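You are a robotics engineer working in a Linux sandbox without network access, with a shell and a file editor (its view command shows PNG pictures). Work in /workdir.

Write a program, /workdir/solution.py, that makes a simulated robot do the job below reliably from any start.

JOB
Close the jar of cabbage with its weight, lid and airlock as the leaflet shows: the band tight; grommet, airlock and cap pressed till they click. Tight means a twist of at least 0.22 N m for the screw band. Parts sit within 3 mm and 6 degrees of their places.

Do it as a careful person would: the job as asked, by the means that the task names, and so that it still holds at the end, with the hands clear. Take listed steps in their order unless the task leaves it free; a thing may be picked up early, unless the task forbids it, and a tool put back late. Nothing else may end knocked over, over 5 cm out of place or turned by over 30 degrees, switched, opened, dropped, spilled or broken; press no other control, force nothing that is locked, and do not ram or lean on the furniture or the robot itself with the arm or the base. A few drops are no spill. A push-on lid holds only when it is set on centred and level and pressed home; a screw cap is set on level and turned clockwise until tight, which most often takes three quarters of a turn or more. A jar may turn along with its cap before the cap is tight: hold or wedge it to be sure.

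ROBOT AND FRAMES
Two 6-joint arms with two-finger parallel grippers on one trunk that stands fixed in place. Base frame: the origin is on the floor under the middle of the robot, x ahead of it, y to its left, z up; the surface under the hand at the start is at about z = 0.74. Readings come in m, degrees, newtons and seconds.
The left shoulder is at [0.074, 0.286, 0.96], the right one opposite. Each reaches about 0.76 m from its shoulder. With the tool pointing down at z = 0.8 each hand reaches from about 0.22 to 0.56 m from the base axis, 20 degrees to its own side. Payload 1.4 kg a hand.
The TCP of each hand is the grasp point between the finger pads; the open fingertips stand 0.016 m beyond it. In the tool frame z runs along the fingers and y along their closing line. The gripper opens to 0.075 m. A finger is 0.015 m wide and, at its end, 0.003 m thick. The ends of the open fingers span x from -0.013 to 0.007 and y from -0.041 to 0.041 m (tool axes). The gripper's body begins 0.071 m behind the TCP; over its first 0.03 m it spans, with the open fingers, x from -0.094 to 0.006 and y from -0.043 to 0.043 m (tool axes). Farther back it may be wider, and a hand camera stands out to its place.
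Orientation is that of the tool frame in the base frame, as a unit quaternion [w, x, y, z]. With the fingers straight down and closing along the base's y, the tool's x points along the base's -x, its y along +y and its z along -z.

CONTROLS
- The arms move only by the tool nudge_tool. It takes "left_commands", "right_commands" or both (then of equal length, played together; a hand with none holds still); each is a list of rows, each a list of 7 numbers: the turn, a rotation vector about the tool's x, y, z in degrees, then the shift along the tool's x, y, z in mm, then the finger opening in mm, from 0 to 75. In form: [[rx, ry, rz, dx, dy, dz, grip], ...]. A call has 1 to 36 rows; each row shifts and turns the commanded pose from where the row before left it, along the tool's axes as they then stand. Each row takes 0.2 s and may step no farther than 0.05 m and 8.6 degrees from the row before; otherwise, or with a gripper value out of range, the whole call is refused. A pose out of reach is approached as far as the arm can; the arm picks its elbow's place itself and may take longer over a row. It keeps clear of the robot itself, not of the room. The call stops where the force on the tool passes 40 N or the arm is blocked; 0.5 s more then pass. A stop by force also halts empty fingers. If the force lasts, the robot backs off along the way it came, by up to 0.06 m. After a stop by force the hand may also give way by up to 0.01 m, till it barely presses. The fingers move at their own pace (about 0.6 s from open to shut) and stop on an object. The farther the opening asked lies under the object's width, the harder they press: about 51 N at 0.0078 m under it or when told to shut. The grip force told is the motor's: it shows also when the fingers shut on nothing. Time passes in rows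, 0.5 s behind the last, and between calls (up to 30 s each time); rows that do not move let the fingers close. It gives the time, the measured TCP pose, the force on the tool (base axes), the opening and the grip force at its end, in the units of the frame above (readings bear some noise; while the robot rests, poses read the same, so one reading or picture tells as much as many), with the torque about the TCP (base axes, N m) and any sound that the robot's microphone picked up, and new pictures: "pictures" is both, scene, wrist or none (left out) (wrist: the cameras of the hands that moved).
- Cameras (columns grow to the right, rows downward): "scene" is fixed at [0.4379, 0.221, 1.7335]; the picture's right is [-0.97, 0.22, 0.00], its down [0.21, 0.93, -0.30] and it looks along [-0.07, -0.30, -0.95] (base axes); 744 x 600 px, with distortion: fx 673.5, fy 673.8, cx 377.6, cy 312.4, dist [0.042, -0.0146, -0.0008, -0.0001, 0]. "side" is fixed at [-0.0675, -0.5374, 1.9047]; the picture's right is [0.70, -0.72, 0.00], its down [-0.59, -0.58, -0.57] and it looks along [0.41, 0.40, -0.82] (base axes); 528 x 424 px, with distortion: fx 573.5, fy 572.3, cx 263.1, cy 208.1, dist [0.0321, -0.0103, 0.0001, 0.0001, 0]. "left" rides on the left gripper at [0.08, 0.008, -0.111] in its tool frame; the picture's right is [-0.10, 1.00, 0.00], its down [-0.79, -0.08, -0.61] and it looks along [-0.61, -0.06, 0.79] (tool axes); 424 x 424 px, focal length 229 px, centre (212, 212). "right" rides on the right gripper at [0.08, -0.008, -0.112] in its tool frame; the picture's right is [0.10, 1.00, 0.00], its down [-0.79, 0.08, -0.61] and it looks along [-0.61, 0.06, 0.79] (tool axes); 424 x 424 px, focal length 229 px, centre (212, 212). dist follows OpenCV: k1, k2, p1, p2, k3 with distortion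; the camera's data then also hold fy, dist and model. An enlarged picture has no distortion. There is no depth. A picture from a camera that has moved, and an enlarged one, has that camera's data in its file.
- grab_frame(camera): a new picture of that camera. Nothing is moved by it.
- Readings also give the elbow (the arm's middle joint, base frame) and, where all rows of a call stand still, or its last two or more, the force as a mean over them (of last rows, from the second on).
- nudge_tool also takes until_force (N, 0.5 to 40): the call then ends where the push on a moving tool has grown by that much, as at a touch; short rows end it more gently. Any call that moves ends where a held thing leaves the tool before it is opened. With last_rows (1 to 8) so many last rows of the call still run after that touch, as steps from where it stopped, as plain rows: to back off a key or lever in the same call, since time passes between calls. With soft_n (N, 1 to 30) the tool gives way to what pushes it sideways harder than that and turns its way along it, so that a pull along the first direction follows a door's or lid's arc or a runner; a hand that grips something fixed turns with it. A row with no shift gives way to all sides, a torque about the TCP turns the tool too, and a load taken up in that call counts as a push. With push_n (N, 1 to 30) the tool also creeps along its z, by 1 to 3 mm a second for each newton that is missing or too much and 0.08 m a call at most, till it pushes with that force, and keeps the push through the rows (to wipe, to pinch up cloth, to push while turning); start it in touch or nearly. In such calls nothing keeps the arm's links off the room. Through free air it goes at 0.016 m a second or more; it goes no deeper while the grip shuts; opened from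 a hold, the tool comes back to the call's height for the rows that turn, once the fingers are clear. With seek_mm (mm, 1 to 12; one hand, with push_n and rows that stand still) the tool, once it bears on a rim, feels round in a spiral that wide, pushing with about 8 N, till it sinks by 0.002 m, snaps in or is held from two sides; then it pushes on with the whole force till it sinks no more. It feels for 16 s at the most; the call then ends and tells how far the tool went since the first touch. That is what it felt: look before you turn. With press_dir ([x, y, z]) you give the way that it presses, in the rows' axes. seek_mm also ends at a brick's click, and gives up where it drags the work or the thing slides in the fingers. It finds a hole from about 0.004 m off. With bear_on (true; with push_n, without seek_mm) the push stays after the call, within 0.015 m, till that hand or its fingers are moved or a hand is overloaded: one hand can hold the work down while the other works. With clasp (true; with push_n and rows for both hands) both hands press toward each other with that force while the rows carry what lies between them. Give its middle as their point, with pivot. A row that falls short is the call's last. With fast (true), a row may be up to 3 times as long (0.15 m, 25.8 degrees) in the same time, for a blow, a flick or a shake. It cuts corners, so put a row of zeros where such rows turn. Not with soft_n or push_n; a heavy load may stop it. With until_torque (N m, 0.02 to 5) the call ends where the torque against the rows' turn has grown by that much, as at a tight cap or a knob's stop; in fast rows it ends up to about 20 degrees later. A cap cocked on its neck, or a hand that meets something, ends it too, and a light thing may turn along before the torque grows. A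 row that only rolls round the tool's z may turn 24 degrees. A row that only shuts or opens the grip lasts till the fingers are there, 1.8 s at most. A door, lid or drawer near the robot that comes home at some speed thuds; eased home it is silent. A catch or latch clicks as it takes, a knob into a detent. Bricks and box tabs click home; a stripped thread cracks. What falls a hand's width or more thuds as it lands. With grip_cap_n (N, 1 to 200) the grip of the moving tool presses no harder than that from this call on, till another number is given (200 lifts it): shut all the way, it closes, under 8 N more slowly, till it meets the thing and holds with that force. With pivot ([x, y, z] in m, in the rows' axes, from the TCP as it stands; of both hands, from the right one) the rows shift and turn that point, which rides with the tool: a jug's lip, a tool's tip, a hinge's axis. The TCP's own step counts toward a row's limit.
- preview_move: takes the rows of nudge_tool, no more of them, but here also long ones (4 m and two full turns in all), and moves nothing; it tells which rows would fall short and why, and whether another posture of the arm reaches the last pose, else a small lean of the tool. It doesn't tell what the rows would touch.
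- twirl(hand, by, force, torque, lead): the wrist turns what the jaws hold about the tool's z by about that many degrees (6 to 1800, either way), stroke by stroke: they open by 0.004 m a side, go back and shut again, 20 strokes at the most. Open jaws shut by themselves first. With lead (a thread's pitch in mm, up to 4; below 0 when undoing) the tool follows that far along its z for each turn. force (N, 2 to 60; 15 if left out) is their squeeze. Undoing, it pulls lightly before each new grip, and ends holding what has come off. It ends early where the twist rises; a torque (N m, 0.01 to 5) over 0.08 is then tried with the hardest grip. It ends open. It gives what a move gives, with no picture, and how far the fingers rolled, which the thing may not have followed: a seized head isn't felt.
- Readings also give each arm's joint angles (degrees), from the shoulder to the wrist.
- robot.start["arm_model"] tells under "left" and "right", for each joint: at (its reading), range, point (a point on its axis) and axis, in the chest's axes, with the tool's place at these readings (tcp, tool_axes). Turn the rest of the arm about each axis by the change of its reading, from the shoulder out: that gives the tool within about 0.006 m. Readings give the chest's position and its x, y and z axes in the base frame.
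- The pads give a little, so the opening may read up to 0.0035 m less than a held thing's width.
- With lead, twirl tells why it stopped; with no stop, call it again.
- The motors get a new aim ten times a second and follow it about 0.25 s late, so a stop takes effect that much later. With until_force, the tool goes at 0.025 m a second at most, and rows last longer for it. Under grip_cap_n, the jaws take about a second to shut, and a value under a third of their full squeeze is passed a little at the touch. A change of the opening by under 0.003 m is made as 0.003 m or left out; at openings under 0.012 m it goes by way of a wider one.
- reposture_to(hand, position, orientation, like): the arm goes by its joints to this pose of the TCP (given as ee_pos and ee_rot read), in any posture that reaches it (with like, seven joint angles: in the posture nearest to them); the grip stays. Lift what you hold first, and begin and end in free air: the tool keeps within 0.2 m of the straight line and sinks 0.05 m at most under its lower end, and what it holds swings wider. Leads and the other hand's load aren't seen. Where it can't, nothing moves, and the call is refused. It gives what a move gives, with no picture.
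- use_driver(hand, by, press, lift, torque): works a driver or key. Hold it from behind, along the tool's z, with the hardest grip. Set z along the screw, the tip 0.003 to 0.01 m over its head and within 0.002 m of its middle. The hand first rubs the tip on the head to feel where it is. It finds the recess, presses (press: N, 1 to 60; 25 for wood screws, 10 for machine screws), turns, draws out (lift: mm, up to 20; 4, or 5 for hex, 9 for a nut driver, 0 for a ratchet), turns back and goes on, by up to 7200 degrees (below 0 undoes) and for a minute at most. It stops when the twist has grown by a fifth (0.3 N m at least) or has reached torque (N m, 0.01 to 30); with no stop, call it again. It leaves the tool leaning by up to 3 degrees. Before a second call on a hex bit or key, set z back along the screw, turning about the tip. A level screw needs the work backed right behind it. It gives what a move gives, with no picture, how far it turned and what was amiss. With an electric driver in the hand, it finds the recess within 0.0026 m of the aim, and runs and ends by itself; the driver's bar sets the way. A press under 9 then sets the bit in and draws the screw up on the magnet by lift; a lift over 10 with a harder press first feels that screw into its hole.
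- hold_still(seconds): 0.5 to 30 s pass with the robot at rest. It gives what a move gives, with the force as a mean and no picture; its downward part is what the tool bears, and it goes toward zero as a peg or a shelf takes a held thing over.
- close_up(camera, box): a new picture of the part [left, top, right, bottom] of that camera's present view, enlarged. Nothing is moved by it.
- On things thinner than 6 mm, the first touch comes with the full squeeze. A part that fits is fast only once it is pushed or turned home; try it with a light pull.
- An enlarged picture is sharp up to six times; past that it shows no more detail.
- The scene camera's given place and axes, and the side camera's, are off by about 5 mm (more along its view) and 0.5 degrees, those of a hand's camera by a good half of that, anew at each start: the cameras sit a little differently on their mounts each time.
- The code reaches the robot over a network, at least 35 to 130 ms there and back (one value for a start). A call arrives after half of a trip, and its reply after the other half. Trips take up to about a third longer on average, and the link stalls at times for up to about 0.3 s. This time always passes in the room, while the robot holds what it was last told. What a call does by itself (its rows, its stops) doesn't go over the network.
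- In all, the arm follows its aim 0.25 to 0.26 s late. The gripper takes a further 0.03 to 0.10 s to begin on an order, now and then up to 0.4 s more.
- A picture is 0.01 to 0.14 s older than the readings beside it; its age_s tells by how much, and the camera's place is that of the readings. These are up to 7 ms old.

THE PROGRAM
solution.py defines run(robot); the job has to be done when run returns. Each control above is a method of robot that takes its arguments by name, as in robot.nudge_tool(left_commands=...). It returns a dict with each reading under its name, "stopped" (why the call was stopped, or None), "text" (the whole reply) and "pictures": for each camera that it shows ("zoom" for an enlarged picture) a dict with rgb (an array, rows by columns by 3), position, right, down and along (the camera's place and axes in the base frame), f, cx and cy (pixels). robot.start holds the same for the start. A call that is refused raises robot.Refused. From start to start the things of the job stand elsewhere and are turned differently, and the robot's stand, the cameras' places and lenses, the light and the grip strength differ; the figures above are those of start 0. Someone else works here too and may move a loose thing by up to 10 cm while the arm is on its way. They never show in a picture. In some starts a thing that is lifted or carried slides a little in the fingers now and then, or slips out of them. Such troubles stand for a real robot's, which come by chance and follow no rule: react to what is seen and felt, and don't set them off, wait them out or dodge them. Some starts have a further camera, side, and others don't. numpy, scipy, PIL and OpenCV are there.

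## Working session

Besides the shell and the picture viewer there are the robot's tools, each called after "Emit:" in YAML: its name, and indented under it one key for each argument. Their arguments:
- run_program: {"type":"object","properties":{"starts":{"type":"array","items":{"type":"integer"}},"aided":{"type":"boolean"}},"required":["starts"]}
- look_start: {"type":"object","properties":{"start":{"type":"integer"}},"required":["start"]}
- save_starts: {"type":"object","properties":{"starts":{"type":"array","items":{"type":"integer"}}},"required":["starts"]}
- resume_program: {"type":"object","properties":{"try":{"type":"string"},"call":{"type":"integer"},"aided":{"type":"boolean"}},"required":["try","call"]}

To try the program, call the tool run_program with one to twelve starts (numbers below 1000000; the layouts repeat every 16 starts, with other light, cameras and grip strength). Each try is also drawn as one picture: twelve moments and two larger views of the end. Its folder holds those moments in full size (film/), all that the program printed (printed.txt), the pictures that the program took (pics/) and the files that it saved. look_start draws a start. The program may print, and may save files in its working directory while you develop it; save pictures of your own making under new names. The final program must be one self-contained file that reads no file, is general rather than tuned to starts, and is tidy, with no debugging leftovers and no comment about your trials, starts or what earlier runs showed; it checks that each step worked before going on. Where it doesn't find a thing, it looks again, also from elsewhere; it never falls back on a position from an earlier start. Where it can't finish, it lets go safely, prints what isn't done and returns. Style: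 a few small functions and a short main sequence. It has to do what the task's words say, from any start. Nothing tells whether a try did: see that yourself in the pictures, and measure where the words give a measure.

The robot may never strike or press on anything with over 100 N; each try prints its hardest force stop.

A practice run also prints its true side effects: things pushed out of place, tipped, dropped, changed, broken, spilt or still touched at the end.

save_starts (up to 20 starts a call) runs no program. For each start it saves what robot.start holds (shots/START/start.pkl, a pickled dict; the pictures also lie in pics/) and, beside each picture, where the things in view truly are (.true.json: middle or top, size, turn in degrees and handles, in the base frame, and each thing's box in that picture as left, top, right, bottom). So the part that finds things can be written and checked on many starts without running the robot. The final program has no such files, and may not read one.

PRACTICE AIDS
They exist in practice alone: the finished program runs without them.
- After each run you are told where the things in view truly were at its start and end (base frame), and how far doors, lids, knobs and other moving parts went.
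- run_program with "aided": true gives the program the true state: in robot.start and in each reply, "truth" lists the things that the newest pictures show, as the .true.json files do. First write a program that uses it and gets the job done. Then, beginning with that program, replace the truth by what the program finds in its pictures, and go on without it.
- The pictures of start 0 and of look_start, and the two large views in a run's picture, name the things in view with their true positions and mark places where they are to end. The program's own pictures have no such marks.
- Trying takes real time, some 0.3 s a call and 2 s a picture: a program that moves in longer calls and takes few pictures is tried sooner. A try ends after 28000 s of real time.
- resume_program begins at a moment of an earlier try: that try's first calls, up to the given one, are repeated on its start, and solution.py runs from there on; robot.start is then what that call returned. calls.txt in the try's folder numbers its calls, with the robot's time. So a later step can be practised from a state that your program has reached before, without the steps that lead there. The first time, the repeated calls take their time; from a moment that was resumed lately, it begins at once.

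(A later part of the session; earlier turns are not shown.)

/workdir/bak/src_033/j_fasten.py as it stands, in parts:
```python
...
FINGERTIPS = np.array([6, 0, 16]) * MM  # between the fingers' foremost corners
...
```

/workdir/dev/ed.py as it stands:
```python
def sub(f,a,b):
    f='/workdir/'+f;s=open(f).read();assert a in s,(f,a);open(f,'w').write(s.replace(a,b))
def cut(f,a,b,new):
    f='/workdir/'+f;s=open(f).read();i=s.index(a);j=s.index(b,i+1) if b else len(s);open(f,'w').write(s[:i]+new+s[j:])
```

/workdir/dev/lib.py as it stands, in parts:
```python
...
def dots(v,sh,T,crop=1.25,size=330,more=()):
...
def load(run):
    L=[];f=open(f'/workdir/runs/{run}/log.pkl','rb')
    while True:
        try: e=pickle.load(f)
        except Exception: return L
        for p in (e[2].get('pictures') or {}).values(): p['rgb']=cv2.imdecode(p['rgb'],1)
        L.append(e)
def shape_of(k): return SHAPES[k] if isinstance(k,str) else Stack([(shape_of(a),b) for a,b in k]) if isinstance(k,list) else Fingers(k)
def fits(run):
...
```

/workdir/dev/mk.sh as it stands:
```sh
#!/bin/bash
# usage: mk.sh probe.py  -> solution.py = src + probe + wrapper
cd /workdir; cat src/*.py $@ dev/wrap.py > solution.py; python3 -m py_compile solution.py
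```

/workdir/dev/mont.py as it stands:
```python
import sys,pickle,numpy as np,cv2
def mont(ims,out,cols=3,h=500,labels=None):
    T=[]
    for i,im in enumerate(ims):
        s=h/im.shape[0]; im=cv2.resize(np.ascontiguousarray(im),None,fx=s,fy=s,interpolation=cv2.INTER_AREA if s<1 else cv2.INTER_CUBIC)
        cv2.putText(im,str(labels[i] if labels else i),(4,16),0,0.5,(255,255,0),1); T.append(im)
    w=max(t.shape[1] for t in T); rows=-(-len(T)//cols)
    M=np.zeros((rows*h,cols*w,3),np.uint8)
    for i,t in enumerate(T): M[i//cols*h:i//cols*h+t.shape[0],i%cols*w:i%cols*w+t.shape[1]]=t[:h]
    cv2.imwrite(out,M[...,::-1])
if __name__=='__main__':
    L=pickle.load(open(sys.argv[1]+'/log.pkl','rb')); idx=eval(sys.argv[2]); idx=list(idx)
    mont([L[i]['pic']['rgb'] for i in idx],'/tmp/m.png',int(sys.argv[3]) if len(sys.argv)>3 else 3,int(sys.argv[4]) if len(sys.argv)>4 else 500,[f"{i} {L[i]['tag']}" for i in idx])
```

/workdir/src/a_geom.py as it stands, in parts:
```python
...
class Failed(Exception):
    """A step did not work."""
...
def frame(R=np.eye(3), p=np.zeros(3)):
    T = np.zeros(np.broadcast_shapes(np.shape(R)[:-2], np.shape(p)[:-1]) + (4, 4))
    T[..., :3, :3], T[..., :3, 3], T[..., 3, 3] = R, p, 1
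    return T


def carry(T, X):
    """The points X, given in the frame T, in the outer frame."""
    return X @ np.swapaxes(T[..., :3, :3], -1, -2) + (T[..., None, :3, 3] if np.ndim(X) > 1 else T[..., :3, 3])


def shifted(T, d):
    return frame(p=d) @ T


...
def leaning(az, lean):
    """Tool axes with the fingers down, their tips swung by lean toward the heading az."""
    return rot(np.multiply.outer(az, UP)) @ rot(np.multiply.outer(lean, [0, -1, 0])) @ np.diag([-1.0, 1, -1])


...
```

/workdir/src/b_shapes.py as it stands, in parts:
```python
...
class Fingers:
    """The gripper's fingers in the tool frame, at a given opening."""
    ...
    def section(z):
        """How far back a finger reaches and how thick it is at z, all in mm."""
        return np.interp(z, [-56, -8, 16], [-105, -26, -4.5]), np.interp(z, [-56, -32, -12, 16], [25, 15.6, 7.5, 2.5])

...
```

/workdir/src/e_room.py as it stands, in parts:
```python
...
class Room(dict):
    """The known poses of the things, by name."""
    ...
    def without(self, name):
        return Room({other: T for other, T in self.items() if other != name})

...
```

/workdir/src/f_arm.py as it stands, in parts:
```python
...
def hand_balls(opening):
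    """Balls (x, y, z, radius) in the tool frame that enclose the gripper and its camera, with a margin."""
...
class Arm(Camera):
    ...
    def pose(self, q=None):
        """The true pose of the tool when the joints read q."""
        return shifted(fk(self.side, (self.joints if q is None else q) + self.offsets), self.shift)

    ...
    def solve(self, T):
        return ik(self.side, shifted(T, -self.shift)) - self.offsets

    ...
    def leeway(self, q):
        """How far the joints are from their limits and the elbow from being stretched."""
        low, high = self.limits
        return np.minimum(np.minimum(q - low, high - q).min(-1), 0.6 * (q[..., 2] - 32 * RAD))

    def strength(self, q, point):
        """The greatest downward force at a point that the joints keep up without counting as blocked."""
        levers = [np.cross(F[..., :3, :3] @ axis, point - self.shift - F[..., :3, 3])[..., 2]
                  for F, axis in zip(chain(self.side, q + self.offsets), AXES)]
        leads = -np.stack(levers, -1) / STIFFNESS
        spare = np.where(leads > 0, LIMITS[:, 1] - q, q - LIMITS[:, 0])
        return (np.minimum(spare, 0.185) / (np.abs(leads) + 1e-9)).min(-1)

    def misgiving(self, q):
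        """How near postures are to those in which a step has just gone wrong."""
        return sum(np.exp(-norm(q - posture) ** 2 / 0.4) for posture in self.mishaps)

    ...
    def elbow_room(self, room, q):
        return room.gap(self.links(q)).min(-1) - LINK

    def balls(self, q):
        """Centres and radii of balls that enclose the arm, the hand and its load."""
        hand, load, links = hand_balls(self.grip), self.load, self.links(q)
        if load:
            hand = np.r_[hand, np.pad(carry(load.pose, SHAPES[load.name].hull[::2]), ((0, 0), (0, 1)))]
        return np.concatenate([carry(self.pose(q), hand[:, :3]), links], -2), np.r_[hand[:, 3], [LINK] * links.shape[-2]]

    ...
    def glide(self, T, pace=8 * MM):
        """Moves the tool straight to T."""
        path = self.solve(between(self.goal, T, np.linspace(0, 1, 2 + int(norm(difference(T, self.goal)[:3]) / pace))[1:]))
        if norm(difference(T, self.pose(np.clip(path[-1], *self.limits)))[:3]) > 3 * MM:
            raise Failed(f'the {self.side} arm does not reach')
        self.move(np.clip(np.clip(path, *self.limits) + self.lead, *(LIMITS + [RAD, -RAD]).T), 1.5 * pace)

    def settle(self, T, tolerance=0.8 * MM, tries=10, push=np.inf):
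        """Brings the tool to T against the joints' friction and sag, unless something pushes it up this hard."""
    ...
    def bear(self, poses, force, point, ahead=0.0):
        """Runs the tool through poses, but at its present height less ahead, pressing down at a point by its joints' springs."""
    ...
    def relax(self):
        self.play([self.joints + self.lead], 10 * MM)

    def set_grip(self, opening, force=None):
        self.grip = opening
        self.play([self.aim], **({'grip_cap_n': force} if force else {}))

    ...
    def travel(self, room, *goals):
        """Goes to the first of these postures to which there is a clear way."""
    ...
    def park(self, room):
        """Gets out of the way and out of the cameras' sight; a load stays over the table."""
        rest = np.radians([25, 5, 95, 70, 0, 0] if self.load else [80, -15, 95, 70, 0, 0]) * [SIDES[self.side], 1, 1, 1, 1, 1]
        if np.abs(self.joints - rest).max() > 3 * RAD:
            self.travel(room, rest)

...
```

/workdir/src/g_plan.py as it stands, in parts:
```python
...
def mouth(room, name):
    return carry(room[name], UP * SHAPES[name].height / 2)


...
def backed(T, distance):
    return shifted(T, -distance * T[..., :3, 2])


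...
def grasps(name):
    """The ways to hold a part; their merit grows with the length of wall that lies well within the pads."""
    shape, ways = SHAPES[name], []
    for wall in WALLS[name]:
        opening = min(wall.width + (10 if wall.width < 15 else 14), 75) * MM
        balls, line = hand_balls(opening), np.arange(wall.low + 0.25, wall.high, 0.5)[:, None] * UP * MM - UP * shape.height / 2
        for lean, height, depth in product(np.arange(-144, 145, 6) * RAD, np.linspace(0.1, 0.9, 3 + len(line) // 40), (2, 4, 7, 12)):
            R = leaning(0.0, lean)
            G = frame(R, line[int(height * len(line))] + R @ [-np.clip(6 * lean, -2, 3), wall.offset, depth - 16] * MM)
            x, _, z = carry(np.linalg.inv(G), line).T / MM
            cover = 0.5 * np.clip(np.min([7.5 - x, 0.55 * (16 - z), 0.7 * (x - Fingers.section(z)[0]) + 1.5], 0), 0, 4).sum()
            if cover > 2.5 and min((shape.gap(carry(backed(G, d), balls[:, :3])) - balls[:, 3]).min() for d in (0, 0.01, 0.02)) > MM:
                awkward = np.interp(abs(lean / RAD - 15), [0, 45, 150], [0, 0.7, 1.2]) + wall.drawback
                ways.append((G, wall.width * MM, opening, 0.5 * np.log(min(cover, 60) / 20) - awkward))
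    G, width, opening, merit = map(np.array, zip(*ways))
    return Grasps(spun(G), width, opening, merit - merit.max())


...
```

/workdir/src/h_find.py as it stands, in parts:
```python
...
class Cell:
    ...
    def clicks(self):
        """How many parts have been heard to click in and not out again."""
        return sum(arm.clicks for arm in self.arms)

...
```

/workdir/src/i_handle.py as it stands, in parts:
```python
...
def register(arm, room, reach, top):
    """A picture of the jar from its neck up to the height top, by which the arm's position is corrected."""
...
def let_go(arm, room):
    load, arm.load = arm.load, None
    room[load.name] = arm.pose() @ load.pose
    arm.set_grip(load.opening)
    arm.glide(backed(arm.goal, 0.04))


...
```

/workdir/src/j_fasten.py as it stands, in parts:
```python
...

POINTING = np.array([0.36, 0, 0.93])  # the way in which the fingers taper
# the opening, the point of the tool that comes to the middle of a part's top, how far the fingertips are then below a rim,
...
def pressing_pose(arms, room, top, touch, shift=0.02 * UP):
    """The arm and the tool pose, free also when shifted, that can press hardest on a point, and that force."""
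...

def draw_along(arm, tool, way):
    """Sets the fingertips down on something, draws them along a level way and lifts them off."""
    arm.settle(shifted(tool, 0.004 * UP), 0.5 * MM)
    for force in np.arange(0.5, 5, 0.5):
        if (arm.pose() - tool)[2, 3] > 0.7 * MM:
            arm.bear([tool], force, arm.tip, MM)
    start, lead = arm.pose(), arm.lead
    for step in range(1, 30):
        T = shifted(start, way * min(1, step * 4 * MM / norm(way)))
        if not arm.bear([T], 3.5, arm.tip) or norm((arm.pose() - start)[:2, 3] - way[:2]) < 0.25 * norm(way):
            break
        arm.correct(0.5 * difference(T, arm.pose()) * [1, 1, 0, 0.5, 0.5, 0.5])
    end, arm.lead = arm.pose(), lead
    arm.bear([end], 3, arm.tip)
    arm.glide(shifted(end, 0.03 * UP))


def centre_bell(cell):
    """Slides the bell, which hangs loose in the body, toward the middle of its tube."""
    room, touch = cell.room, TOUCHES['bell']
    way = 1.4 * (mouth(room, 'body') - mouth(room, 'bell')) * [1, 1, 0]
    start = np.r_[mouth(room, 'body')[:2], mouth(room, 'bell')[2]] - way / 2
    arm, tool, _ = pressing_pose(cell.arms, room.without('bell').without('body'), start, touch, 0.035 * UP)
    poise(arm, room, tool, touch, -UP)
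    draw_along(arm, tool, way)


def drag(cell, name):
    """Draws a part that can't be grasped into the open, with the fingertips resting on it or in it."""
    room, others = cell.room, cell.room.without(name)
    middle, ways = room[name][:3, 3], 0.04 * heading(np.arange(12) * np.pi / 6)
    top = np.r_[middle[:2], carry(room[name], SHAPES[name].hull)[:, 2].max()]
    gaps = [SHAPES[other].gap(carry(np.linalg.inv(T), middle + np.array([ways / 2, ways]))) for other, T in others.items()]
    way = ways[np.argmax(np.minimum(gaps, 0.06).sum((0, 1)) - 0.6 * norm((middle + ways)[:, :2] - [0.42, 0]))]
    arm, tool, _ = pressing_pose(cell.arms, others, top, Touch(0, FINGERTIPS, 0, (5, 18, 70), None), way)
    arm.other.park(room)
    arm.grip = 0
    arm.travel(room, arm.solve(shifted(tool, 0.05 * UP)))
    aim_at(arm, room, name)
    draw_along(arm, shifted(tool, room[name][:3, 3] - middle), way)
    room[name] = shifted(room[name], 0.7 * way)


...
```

View /workdir/runs/043_start108/v.png

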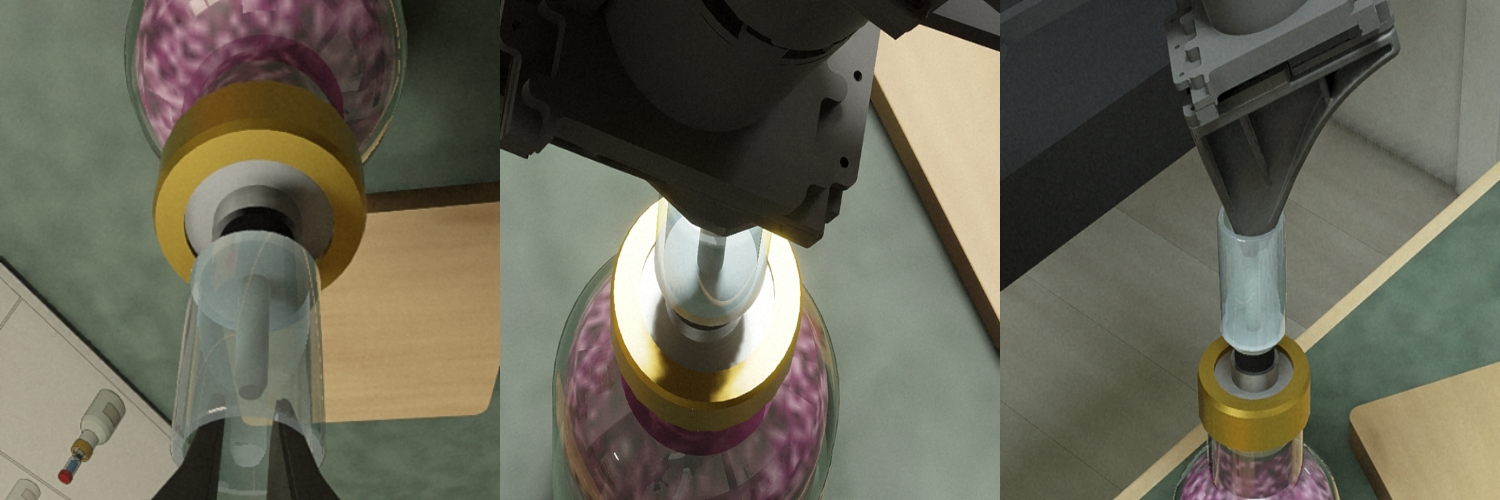

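```bash
cd /workdir && cat > solution.py <<'EOF'
import numpy as np,cv2
def run(robot):
    import pickle
    f=open('/workdir/runs/041_start108/log.pkl','rb')
    for i in range(666): n,kw,r=pickle.load(f)
    rows=np.array(kw['right_commands']);rows[:,6]=0
    back=rows.copy();back[:,:6]*=-0.5;back[1]=back[0]
    r=robot.nudge_tool(right_commands=(back*[1,1,1,1,1,1,0]+[0,0,0,0,0,0,13]).tolist())
    r=robot.nudge_tool(right_commands=[[0]*7])
    print(r['right_ee_pos'],r['right_width'],r['right_force'],r['stopped'],r.get('heard'))
    for k in range(12):
        r=robot.nudge_tool(right_commands=(rows*0.8).tolist())
        print(k,r['right_ee_pos'],r['right_width'],r['right_force'],r['stopped'],r.get('heard'))
        if r['stopped'] or r.get('heard'): break
EOF
```

```text
(no output)
```

Emit:
resume_program:
  try: "041_start108"
  call: 664
  aided: true

```text
start 108: the program ran to its end; ended at 1051 s after 12 calls; force stops 0; side effects: kraut airlock is still touched; picture: runs/044_start108/film.png
truly, at the start (base frame, m): fermenting jar middle [0.438, -0.021, 0.821], turned -21.0 degrees; clay weight middle [0.487, 0.098, 0.768], turned 41.0 degrees; sealing ring middle [0.567, 0.173, 0.762], turned -41.0 degrees; pierced lid middle [0.415, 0.177, 0.766], turned -109.0 degrees; float bell middle [0.538, -0.185, 0.774], turned -157.0 degrees; screw band middle [0.473, 0.289, 0.764], turned -15.0 degrees; rubber grommet middle [0.397, -0.156, 0.748], turned 71.0 degrees; airlock body middle [0.6, -0.325, 0.757], turned 48.0 degrees; airlock cap middle [0.45, -0.21, 0.764], turned 83.0 degrees; airlock board middle [0.48, -0.21, 0.749], turned -90.0 degrees; lid board middle [0.493, 0.177, 0.749], turned -118.0 degrees
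truly, at the end (base frame, m): fermenting jar middle [0.437, -0.019, 0.821], turned -32.0 degrees; pierced lid middle [0.438, -0.019, 0.909], turned -131.0 degrees; float bell middle [0.538, -0.185, 0.774], turned -157.0 degrees; screw band middle [0.437, -0.019, 0.9], turned 61.0 degrees; rubber grommet middle [0.438, -0.019, 0.918], turned 108.0 degrees; airlock body middle [0.438, -0.02, 0.949], turned 49.0 degrees; airlock cap middle [0.45, -0.21, 0.764], turned 83.0 degrees; airlock board middle [0.48, -0.21, 0.749], turned -90.0 degrees; lid board middle [0.493, 0.177, 0.749], turned -118.0 degrees; airlock leaflet middle [0.753, 0.026, 0.873], turned -96.0 degrees
[0.4331, -0.0163, 0.9905] 0.0 [-0.6, -0.1, 2.7] None None
0 [0.4328, -0.0158, 0.9897] 0.0 [-0.8, 0.1, 4.1] None None
1 [0.4327, -0.0158, 0.9894] 0.0 [-1.6, 0.0, 7.0] None None
2 [0.4326, -0.0157, 0.9891] 0.0 [0.0, -0.4, 8.7] None None
3 [0.4325, -0.0158, 0.9888] 0.0 [0.0, -0.2, 11.2] None None
4 [0.4325, -0.016, 0.9884] 0.0 [0.4, 0.4, 12.5] None None
5 [0.4325, -0.0161, 0.988] 0.0 [-0.4, -0.2, 12.0] None None
6 [0.4325, -0.016, 0.9876] 0.0 [-0.1, -0.1, 15.7] None None
7 [0.4314, -0.0168, 0.9869] 0.0 [-1.1, -0.9, 14.8] None None
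8 [0.4318, -0.0173, 0.9865] 0.0 [0.9, -0.1, 18.8] None None
9 [0.431, -0.0165, 0.9851] 0.0 [-0.8, -0.9, 18.3] None snap
```

```bash
cd /workdir && cat > dev/k1.py <<'EOF'
exec(open('/workdir/dev/lib.py').read())
# shut fingers: for each lean and offset of the corner from the axis, the depth at which they touch the tube, and the play at the rim
z=np.arange(-25,16.01,.1);b,t=Fingers.section(z)
P=np.concatenate([np.c_[b+(6-b)*s,t*y,z] for s in np.linspace(0,1,40) for y in (0,.5,1)])
for lean in (10,15,20,25,30,35,40,45,50):
    Q=(P-[6,0,16])@leaning(0.,lean*RAD).T;out=[]
    for c in range(-8,9,1):
        r=np.hypot(Q[:,0]+c,Q[:,1]);tube=np.where(r<3.9,56-np.maximum(r-2.8,0)*2.4,-99)
        h=(tube-Q[:,2]).max();play=14.2-r[Q[:,2]+h<74].max()
        if play>-.3: out.append(f'{c}:{h:.1f}/{play:.1f}')
    print(lean,' '.join(out))
import pickle
for run in ('041_start109','041_start106','041_start110','041_start97','041_start105'):
    A,R,start,n=pickle.load(open(f'/workdir/runs/{run}/state_bell.pkl','rb'))
    class Rb: pass
    r=Rb();r.start=start;arms=[Arm(r,s) for s in SIDES]
    for a,d in zip(arms,A): a.__dict__.update(d)
    room=Room(R);top=mouth(room,'body')-0.018*UP;res=[]
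    for l in (20,25,30,35,40,45):
        try:
            arm,tool,f=pressing_pose(arms,room.without('body'),top,Touch(0,FINGERTIPS,0,(l,l,l),2),0.035*UP);res.append(f'{l}:{f:.0f}N/{arm.leeway(arm.solve(tool))/RAD:.0f}')
        except Failed: res.append(f'{l}:-')
    print(run,top,*res)
EOF
python3 dev/k1.py
```

```text
10 -8:55.1/0.2
15 -7:54.8/0.7 -6:55.1/0.9 -5:55.4/0.2
20 -6:54.8/-0.2 -5:55.2/0.9 -4:55.5/1.5 -3:55.9/0.7 -2:56.0/-0.2
25 -4:55.4/0.2 -3:55.9/1.3 -2:56.0/1.8 -1:56.0/0.9 0:56.0/-0.1
30 -2:56.0/0.4 -1:56.0/1.3 0:56.0/1.7 1:56.0/0.7 2:56.0/-0.2
35 0:56.0/0.1 1:56.0/1.0 2:56.0/1.5 3:55.7/0.5
40 3:55.8/0.2 4:54.5/0.1 5:53.4/-0.1
45 
50 
041_start109 [ 0.56 -0.13  0.97] 20:- 25:- 30:- 35:19N/15 40:20N/14 45:22N/14
041_start106 [0.5  0.03 0.97] 20:- 25:- 30:22N/13 35:23N/13 40:24N/13 45:24N/16
041_start110 [ 0.47 -0.05  0.97] 20:- 25:- 30:23N/14 35:24N/15 40:25N/15 45:22N/20
041_start97 [ 0.51 -0.05  0.97] 20:- 25:- 30:25N/12 35:24N/14 40:27N/14 45:24N/19
041_start105 [ 0.49 -0.07  0.97] 20:- 25:- 30:25N/14 35:27N/13 40:28N/13 45:24N/18
```

```bash
cd /workdir && cat > /tmp/e6.py <<'EOF'
exec(open('/workdir/dev/ed.py').read())
f='src/j_fasten.py'
cut(f,'POINTING = ','def draw_along(','''# the opening, how far the fingertips reach down into the body, the least, best and greatest lean, and the count of clicks
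# when the part is home; the body is pressed by its tube
Touch = namedtuple('Touch', 'opening depth leans clicks', defaults=[0])
TOUCHES = {'grommet': Touch(0.013, 0, (7.5, 18, 50), 1), 'body': Touch(0, 0.018, (20, 28, 45), 2),
           'bell': Touch(0, 0.015, (27, 32, 37)), 'cap': Touch(0.008, 0, (7.5, 18, 50), 3)}
PRESSED = ('grommet', 'body', 'cap')
TAPER = np.array([0.51, 0, 0.86])  # from the middle of the shut fingers to their tips


def pressing_pose(arms, room, top, touch, shift=0.02 * UP):
    """The arm and the tool pose, free also when shifted, that can press hardest at or under a point, and that force."""
    az, lean = (v.ravel() for v in np.meshgrid(np.arange(-180, 180, 5) * RAD, np.arange(touch.leans[0], touch.leans[2] + 1, 2.5)))
    R, options = leaning(az, lean * RAD), []
    poses, hand = frame(R, top - R @ (FINGERTIPS - touch.depth * TAPER)), hand_balls(touch.opening)
    both = np.array([poses, shifted(poses, shift + touch.depth * UP)])
    free = (room.gap(carry(both, hand[:, :3])) - hand[:, 3]).min((0, 2)) > 0
    for arm in arms:
        q = arm.solve(both)
        force = np.minimum(arm.strength(q[0], top), 34 if touch.clicks else 10)
        spare = np.minimum(arm.leeway(q), 4 * arm.elbow_room(room, q)).min(0)
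        value = force - np.interp(lean, touch.leans, [3, 0, 8]) + 30 * np.minimum(spare, 0.12) - 5 * arm.misgiving(q[0])
        options += [(value[i], arm, poses[i], force[i]) for i in np.flatnonzero(free & (spare > 2 * RAD))]
    if not options:
        raise Failed('no fingertip gets there')
    return max(options, key=lambda option: option[0])[1:]


def poise(arm, room, tool, touch):
    """Brings the fingertips to just over the jar's top, checking their place on the way; gives a pose to go back to."""
    above = [shifted(tool, UP * (touch.depth + gap)) for gap in (0.02, 0.005, 0.004)]
    arm.other.park(room)
    arm.grip = touch.opening
    arm.travel(room, arm.solve(above[0]))
    for T, reach in zip(above, (0.015, 0.005, 0.003)):
        arm.settle(T)
        register(arm, room, reach, carry(tool, FINGERTIPS)[2] + touch.depth + 0.02)
    arm.settle(above[-1], 0.6 * MM)
    if touch.depth:
        arm.settle(shifted(tool, 0.007 * UP), MM, 4, push=4)
    return above[0]


def press_home(cell, name):
    """Presses a part down with the fingertips, harder and harder, till it clicks."""
    room, top, touch = cell.room, mouth(cell.room, name), TOUCHES[name]
    arm, tool, most = pressing_pose(cell.arms, room.without(name), top, touch)
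    above = poise(arm, room, tool, touch)
    arm.glide(shifted(tool, -0.004 * UP), 2 * MM)
    for force in np.arange(2, most + 5, 2):
        height = (arm.pose() - tool)[2, 3]
        missed = height < -0.015 or force == 8 and height > 0.005
        if cell.clicks >= touch.clicks or missed or not arm.bear([tool] * 2, force, top):
            break
    arm.relax()
    arm.set_grip(0)
    arm.glide(above)
    if cell.clicks < touch.clicks:
        raise Failed(f'the {name} did not click')


''')
cut(f,'''    start = np.r_[mouth(room, 'body')[:2]''','''    draw_along(arm, tool, way)


def drag''','''    arm, tool, _ = pressing_pose(cell.arms, room.without('bell').without('body'), mouth(room, 'body') - way / 2, touch)
    poise(arm, room, tool, touch)
''')
sub(f,"Touch(0, FINGERTIPS, 0, (5, 18, 70), None)","Touch(0, 0, (5, 18, 70))")
f='src/i_handle.py'
sub(f,'''    arm.set_grip(load.opening)
    arm.glide(backed(arm.goal, 0.04))''','''    arm.set_grip(load.opening)
    arm.glide(backed(arm.goal, 0.06))''')
f='src/g_plan.py'
sub(f,'''            if cover > 2.5 and min((shape.gap(carry(backed(G, d), balls[:, :3])) - balls[:, 3]).min() for d in (0, 0.01, 0.02)) > MM:
''','''            if cover > 2.5 and all((shape.gap(carry(backed(G, d), hand[:, :3])) - hand[:, 3]).min() > MM for d, hand in hands):
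''')
sub(f,'''        balls, line = hand_balls(opening), np.arange(wall.low + 0.25, wall.high, 0.5)[:, None] * UP * MM - UP * shape.height / 2
''','''        line = np.arange(wall.low + 0.25, wall.high, 0.5)[:, None] * UP * MM - UP * shape.height / 2
        hands = [(d, hand_balls(opening)) for d in (0, 0.01, 0.02)] + [(0.05, hand_balls(0))]
''')
EOF
python3 /tmp/e6.py; dev/mk.sh
echo "--- 99"; grep -n "" runs/041_start99/out.txt | sed -n '/lowered/,+16p' | head -22 | cut -c1-175
echo "--- 104"; awk '/===== ring/,/not found/' runs/041_start104/out.txt | cut -c1-175 | head -24
```

```text
--- 99
44:  [122] lowered, left 5.7 [-0.8  0.6  7.1 -0.1  0.4  0. ]
45:  [125] register left 0.39 [-0.4  0.4 -0. ] elbow 120
46:  [126] register right 0.41 [-0.7  0.1  1.4] elbow 77
47:  [126]   measure weight [0.31, 0.69] moved [ 0.3 -0.4  2.9 -1.4 -0.6] at [  0.3  -0.4 139.8] t2 TRUE [  1.   0. 137.] t0
48:  [126]   measure weight [0.34, 0.5] moved [ 0.1 -1.3  4.7 -2.8  3. ] at [  0.1  -1.3 141.5] t4 TRUE [  1.   0. 137.] t0
49:weight: the weight is not seen on the jar
50:  [133] jar 0.49 [ 0.1  -0.09] [0.417, -0.059, 0.821] 156.0 0
51:  [136] recognise weight 1 sh 0.44 ev 0.2 riv 0.1 t71 [0.34 0.09]
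52:  [137] recognise weight 1 sh 0.37 ev 0.1 riv 0.1 t77 [0.33 0.09]
53:  [138] recognise weight 1 sh 0.34 ev 0.1 riv -0.0 t34 [0.35 0.23]
54:  [139] recognise weight 1 sh 0.40 ev 0.2 riv 0.2 t169 [0.43 0.19]
55:  [140] recognise weight 1 sh 0.32 ev 0.0 riv -0.2 t61 [ 0.5  -0.23]
56:  [144] recognise weight 2 sh 0.40 ev 0.4 riv 0.3 t11 [0.33 0.06]
57:  [149] recognise weight 2 sh 0.56 ev 0.5 riv 0.5 t163 [0.43 0.19]
58:  [152] recognise weight 3 sh 0.48 ev 0.2 riv 0.1 t161 [0.43 0.19]
59:  [155] recognise weight 4 sh 0.43 ev 0.3 riv 0.0 t163 [0.43 0.19]
60:  [155] located weight [ 17.  257.6  -5.7] t163 TRUE [  1.   0. 137.] t0
--- 104
===== ring 286 cpu 144
  [290] jar 0.57 [ 0.01 -0.3 ] [0.528, -0.033, 0.821] -158.0 0
  [296] recognise ring 2 sh 0.85 ev 4.9 riv 1.6 t0 [0.54 0.22]
  [296] located ring [ 13.8 250.   18.9] t0 TRUE [ 17. 249.  18.] t0
  [296] plan left lean 36 w 7.0 [ -9.2  -21.05  15.72] value 1.42 None
  [299] aim ring 0.85 [ 12.1 249.8  18.1] t0 TRUE [ 17. 249.  18.] t0
  [307] took ring width 5.9 18.9
  [309] register left 0.48 [2.5 2.4 0.4] elbow 55
  [311] register left 0.49 [ 0.5 -0.2  0.1] elbow 55
  [312] register right 0.51 [ 0.7  0.3 -0.7] elbow 123
  [312]   measure ring [0.83, 0.77] moved [-2.7  1.9 -4.8 -1.2  3.6] at [  0.1   3.7 176.1] t3 TRUE [  0.   3. 176.] t3
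  [326] register left 0.48 [ 0.1  1.1 -0.9] elbow 59
  [327] register right 0.51 [-0.6 -0.4  0.3] elbow 123
  [327]   measure ring [0.77, 0.74] moved [ 0.6 -0.4  0.2  2.  -0. ] at [  2.2   0.  167.7] t2 TRUE [  2.  -1. 168.] t2
  [331] register left 0.52 [-1.7 -2.9 -0.3] elbow 62
  [332] register right 0.51 [ 0.2  0.4 -0.2] elbow 123
  [332]   measure ring [0.77, 0.77] moved [-0.   0.1 -0.   0.   0.1] at [ -0.5  -2.  166.7] t0 TRUE [  0.  -3. 166.] t0
  [334] register left 0.49 [ 0.5  0.1 -0.2] elbow 63
  [335] register right 0.49 [-0.   0.3  0.2] elbow 123
  [335]   measure ring [0.83, 0.76] moved [-0.5  0.4  0.3 -0.   0.1] at [  1.2   0.2 168.1] t0 TRUE [  1.   0. 168.] t0
  [337] register left 0.49 [0.  0.1 0. ] elbow 63
  [338] register right 0.51 [-0.1  0.   0. ] elbow 123
  [338]   measure ring [0.84, 0.75] moved [ 0.  -0.  -0.  -0.1  0. ] at [  1.3   0.3 168.1] t0 TRUE [  1.   0. 168.] t0
  [341] register left 0.49 [0.4 0.5 0.3] elbow 63
```

```bash
cd /workdir && awk '/===== ring/,/not found/' runs/041_start104/out.txt | cut -c1-175 | sed -n 25,40p; sed -n 28,43p runs/041_start99/out.txt | cut -c1-150; python3 - <<'EOF'
exec(open('/workdir/dev/lib.py').read())
ims=[];lab=[]
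for run,pick in (('041_start99',lambda w,n,k:w=='measure' and 110<k<130),('041_start104',lambda w,n,k:w=='measure' and 343<k<356)):
    F=[x for x in fits(run) if pick(x[0],x[1],x[2][0].n)]
    for who,name,V,T,m in (F[1:2]+F[-3:-2] if '99' in run else F[-1:]):
        for v in V: ims.append(dots(v,shape_of(name),m.pose,crop=2.0,size=400));lab.append(f'{v.n} {name} {m.share:.2f}')
mont(ims,'/tmp/m.png',4,400,lab)
EOF
```

```text
  [342] register right 0.5 [-0. -0.  0.] elbow 123
  [342]   measure ring [0.84, 0.74] moved [-0.1  0.1  0.  -0.   0. ] at [  1.3   0.4 168.2] t0 TRUE [  1.   0. 168.] t0
  [349] register left 0.5 [0.5 1.4 1.6] elbow 63
  [350] register right 0.49 [ 0.3  0.2 -0.2] elbow 123
  [350]   measure ring [0.35, 0.42] moved [ 0.4  0.  -1.5  3.2 -2.3] at [  2.3   1.6 166.8] t4 TRUE [  2.   1. 166.] t0
ring: the ring is not seen in the fingers
  [355] jar 0.56 [ 0.02 -0.1 ] [0.528, -0.033, 0.821] -158.0 0
  [357] STOPPED: stopped in row 12 (left hand): the held thing left the tool; the commanded pose is now the measured one thud, thud
ring: the left arm was stopped: stopped in row 12 (left hand): the held thing left the tool; the commanded pose is now the measured one
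  [361] jar 0.57 [-0.01  0.01] [0.528, -0.033, 0.821] -158.0 0
  [364] recognise ring 1 sh 0.33 ev 0.1 riv 0.0 t98 [0.51 0.12]
  [365] recognise ring 1 sh 0.33 ev 0.1 riv -0.0 t98 [0.53 0.13]
  [366] recognise ring 1 sh 0.29 ev -0.1 riv -0.4 t116 [ 0.42 -0.25]
  [367] recognise ring 1 sh 0.12 ev -0.8 riv -1.0 t86 [0.46 0.16]
  [368] recognise ring 1 sh 0.30 ev -0.0 riv -0.0 t98 [0.49 0.11]
  [373] recognise ring 2 sh 0.13 ev -0.6 riv -1.5 t98 [0.48 0.12]
===== weight 53 cpu 34
  [54] jar 0.45 [-2.22 -6.02] [0.417, -0.059, 0.821] 156.0 0
  [56] jar 0.49 [-2.25 -5.59] [0.417, -0.059, 0.821] 156.0 0
  [57] jar 0.34 [-37.05 -62.25] [0.417, -0.059, 0.821] 156.0 0
  [63] recognise weight 2 sh 0.83 ev 2.5 riv 0.7 t0 [0.39 0.05]
  [63] located weight [-14.8 119.4  18.2] t0 TRUE [-16. 114.  17.] t0
  [63] plan right lean 18 w 14.0 [-0.66 -0.73 18.74] value 2.33 None
  [69] aim weight 0.81 [-14.4 120.5  16.9] t1 TRUE [-16. 114.  17.] t0
  [85] took weight width 12.8 25.1
  [87] register right 0.62 [-2.8 -3.1 -0.9] elbow 79
  [90] register right 0.62 [-0.8 -0.1  0.4] elbow 79
  [91] register left 0.43 [-9.9  0.4  9.9] elbow 120
  [91]   measure weight [0.27, 0.81] moved [-3.6 -0.2 10.7 -0.1 -1.6] at [ -8.8  -3.1 180.9] t1 TRUE [ -6.  -4. 171.] t0
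  [108] register right 0.6 [-0.3  0.3  0.6] elbow 78
  [109] register left 0.41 [-0.9  0.6  0.2] elbow 120
  [109]   measure weight [0.22, 0.83] moved [ 1.  -0.1 -0.9 -0.1 -1.4] at [  0.2   0.  165.7] t1 TRUE [  2.   0. 157.] t1
```

View /tmp/m.png

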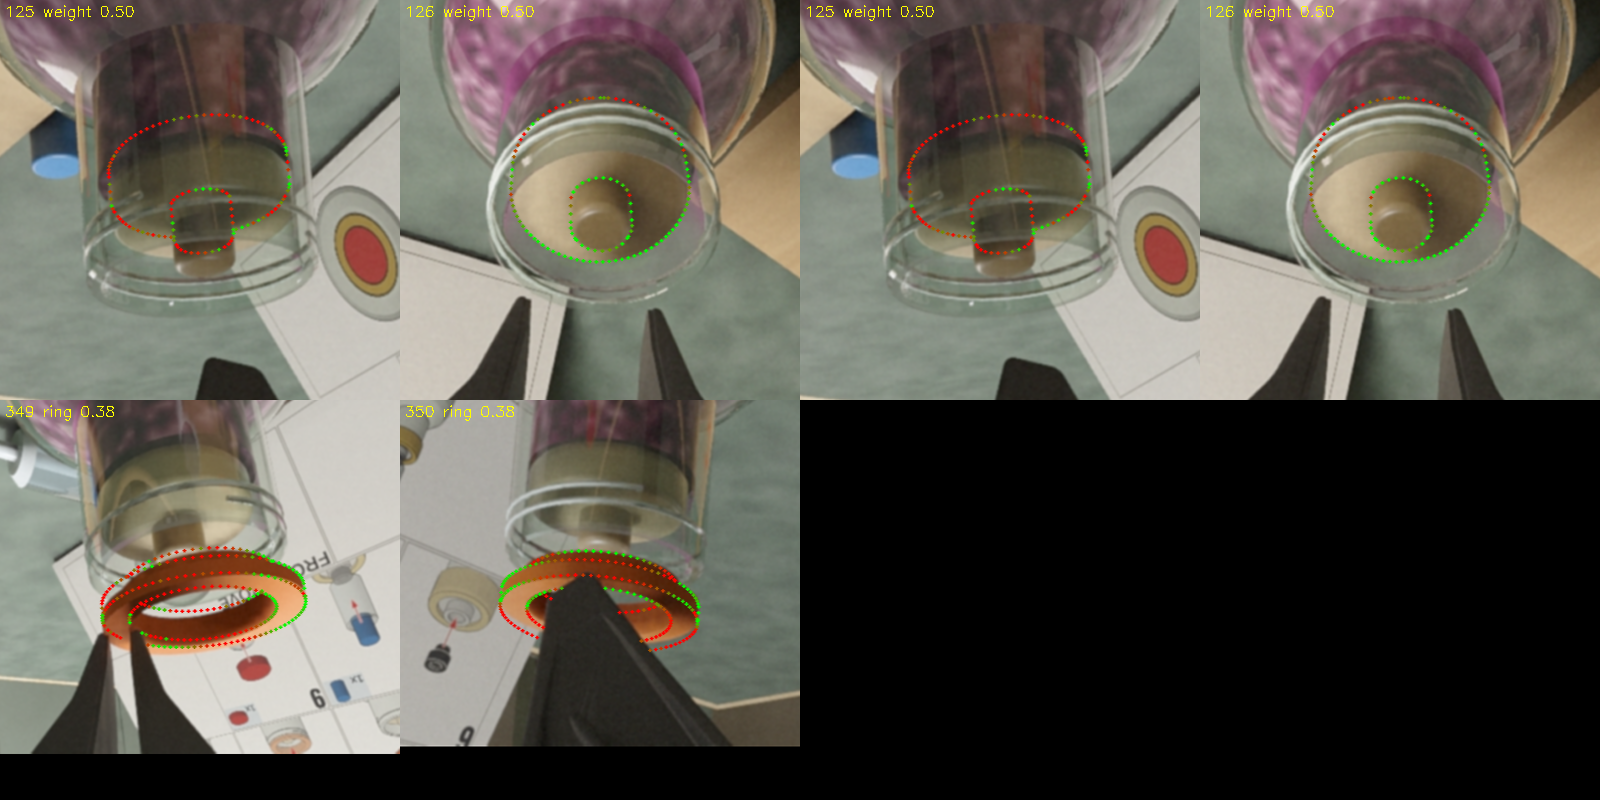

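```bash
cd /workdir && cat > dev/r4.py <<'EOF'
import glob,re,sys,numpy as np,collections
np.set_printoptions(precision=1,suppress=True,linewidth=200)
D=collections.defaultdict(list);M=collections.defaultdict(list);big=[]
for d in sorted(glob.glob(f'/workdir/runs/{sys.argv[1]}_start*')):
    part=None
    for l in open(d+'/out.txt'):
        if l.startswith('====='): part=l.split()[1]
        m=re.search(r'\[(\d+)\] register (\w+) (\S+) \[(.*)\]',l)
        if m:
            v=np.array(m[4].split(),float);D[part].append((float(m[3]),abs(v[2]),np.hypot(*v[:2])))
            if abs(v[2])>6.5 and part in('weight','ring','lid'): big.append(f'{d[-3:]}:{m[1]}:{part}:{m[3]}:{v[2]}')
        m=re.search(r'\[(\d+)\]   measure (\w+) \[(\S+), (\S+)\] .* at \[(.*)\] t(\d+) TRUE \[(.*)\] t(\d+)',l)
        if m and m[2]==part:
            e=np.array(m[5].split(),float)-np.array(m[7].split(),float);M[part].append((float(m[3]),float(m[4]),np.hypot(*e[:2]),abs(e[2]),d[-3:],m[1]))
for p in D:
    a=np.array(D[p]);m=np.array([x[:4] for x in M[p]]);lo=m[:,:2].min(1)
    print(p,'share',np.percentile(a[:,0],[2,10,50])*100,'dz',np.percentile(a[:,1],[50,90,98,100]),'| min share',np.percentile(lo,[2,10,50])*100,'exy',np.percentile(m[:,2],[50,90,100]),'ez',np.percentile(m[:,3],[50,90,100]))
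print(big)
print([f'{p}:{x[4]}:{x[5]}:{x[0]}/{x[1]}:{x[2]:.0f}/{x[3]:.0f}' for p in('weight','ring','lid','band') for x in M[p] if x[2]>3 or x[3]>3])
EOF
python3 dev/r4.py '0[34][13]'; cat src/c_view.py | sed -n '/^def judge/,$p'
```

```text
def judge(view, shape, T):
    """What share of a shape's edges the view shows, and by how much those outweigh the missing ones."""
    X, u, normals, weights, in_sight = view.outline(shape, T)
    if len(X) < 12:
        return 0.0, -1.0
    pitch = shape.step * view.scale(T[:3, 3])
    spread = max(0.13 * pitch, 1.0)
    offsets, strengths = view.crossings(u, normals, int(2.5 * spread) + 2)
    match = (strengths * np.exp(-0.5 * (offsets / spread) ** 2)).max(1)
    apart = u[:, None] - u
    crowd = np.exp(-0.5 * (np.sum(apart * normals, 2) / (1.5 * spread)) ** 2 - 0.5 * (norm(apart) / pitch) ** 2)
    weights = weights / crowd.sum(1)
    return match @ weights / weights.sum() * min(1, in_sight / 0.3), (match - 0.3) @ weights * shape.step / shape.size


def slide(view, shape, poses, reach, grain=0.45):
    """Slides each pose across the picture to where its edges match best; gives the scores and the poses there."""
    scale = view.scale(poses[0][:3, 3])
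    shrink = round(min(1, 1 / (grain * shape.step * scale)), 2)
    maps = view.maps[shrink] = view.maps[shrink] if shrink in view.maps else view.directions(shrink)
    r = int(reach * scale * shrink) + 1
    limit, maps = np.array(maps.shape[:0:-1]) + r, np.pad(maps, ((0, 0), (2 * r + 1,) * 2, (2 * r + 1,) * 2))
    scores, found = [], []
    for T in poses:
        _, u, normals, weights, _ = view.outline(shape, T, screened=False)
        way = np.round(np.arctan2(normals[:, 1], normals[:, 0]) * 12 / np.pi).astype(int) % 12
        u = np.clip(np.round((u + 0.5) * shrink - 0.5), -r - 1, limit).astype(int) + r + 1
        score = np.zeros((2 * r + 1, 2 * r + 1), np.float32)
        for (x, y), k, w in zip(u.tolist(), way.tolist(), weights.tolist()):
            score += w * maps[k, y:y + 2 * r + 1, x:x + 2 * r + 1]
        offset = (np.array(np.unravel_index(score.argmax(), score.shape))[::-1] - r) / shrink
        scores.append(score.max() / weights.sum())
        found.append(shifted(T, view.R[:, :2] @ offset / view.scale(T[:3, 3])))
    return np.array(scores), np.array(found)


def sweep(view, shape, poses, reach, grain=0.45):
    """The poses, slid on to the picture's edges, the best first."""
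    scores, found = slide(view, shape, poses, reach, grain)
    return found[np.argsort(-scores)]

Traceback (most recent call last):
  File "/workdir/dev/r4.py", line 6, in <module>
    for l in open(d+'/out.txt'):
             ~~~~^^^^^^^^^^^^^^
FileNotFoundError: [Errno 2] No such file or directory: '/workdir/runs/043_start108/out.txt'
```

```bash
cd /workdir; ls; ls src dev; wc -l src/*.py; cat dev/mk.sh; ls -d runs/* 2>/dev/null | tail -5
```

```text
__pycache__
bak
dev
pics
runs
shots
solution.py
src
start0
dev:
b1.py
b2.py
bad.py
base0.py
bundle.py
calls.py
cmdq.py
common.py
ed.py
fake.py
g0.py
g1.py
g2.py
g3.py
ik0.py
j1.py
j2.py
j3.py
jumps.py
k1.py
kin0.py
lib.py
mk.sh
mont.py
obs.py
obs2.py
p1.py
p10.py
p11.py
p12.py
p2.py
p20.py
p21.py
p3.py
p4.py
p5.py
p6.py
p7.py
p8.py
p9.py
phys.py
q1.py
q2.py
q3.py
q4.py
q5.py
r1.py
r2.py
r3.py
r4.py
reg.pkl
s1.py
s1.sh
s2.py
shapes0.py
show.py
sl.py
sum.sh
t1.py
t10.py
t11.py
t2.py
t3.py
t4.py
t5.py
t6.py
t7.py
t8.py
t9.py
vis0.py
w1.py
wrap.py

src:
a_geom.py
b_shapes.py
c_view.py
d_parts.py
e_room.py
f_arm.py
g_plan.py
h_find.py
i_handle.py
j_fasten.py
  138 src/a_geom.py
  184 src/b_shapes.py
  179 src/c_view.py
   46 src/d_parts.py
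  214 src/e_room.py
  271 src/f_arm.py
  145 src/g_plan.py
  178 src/h_find.py
  245 src/i_handle.py
  257 src/j_fasten.py
 1857 total
#!/bin/bash
# usage: mk.sh probe.py  -> solution.py = src + probe + wrapper
cd /workdir; cat src/*.py $@ dev/wrap.py > solution.py; python3 -m py_compile solution.py
runs/041_start98
runs/041_start99
runs/042_start108
runs/043_start108
runs/044_start108
```

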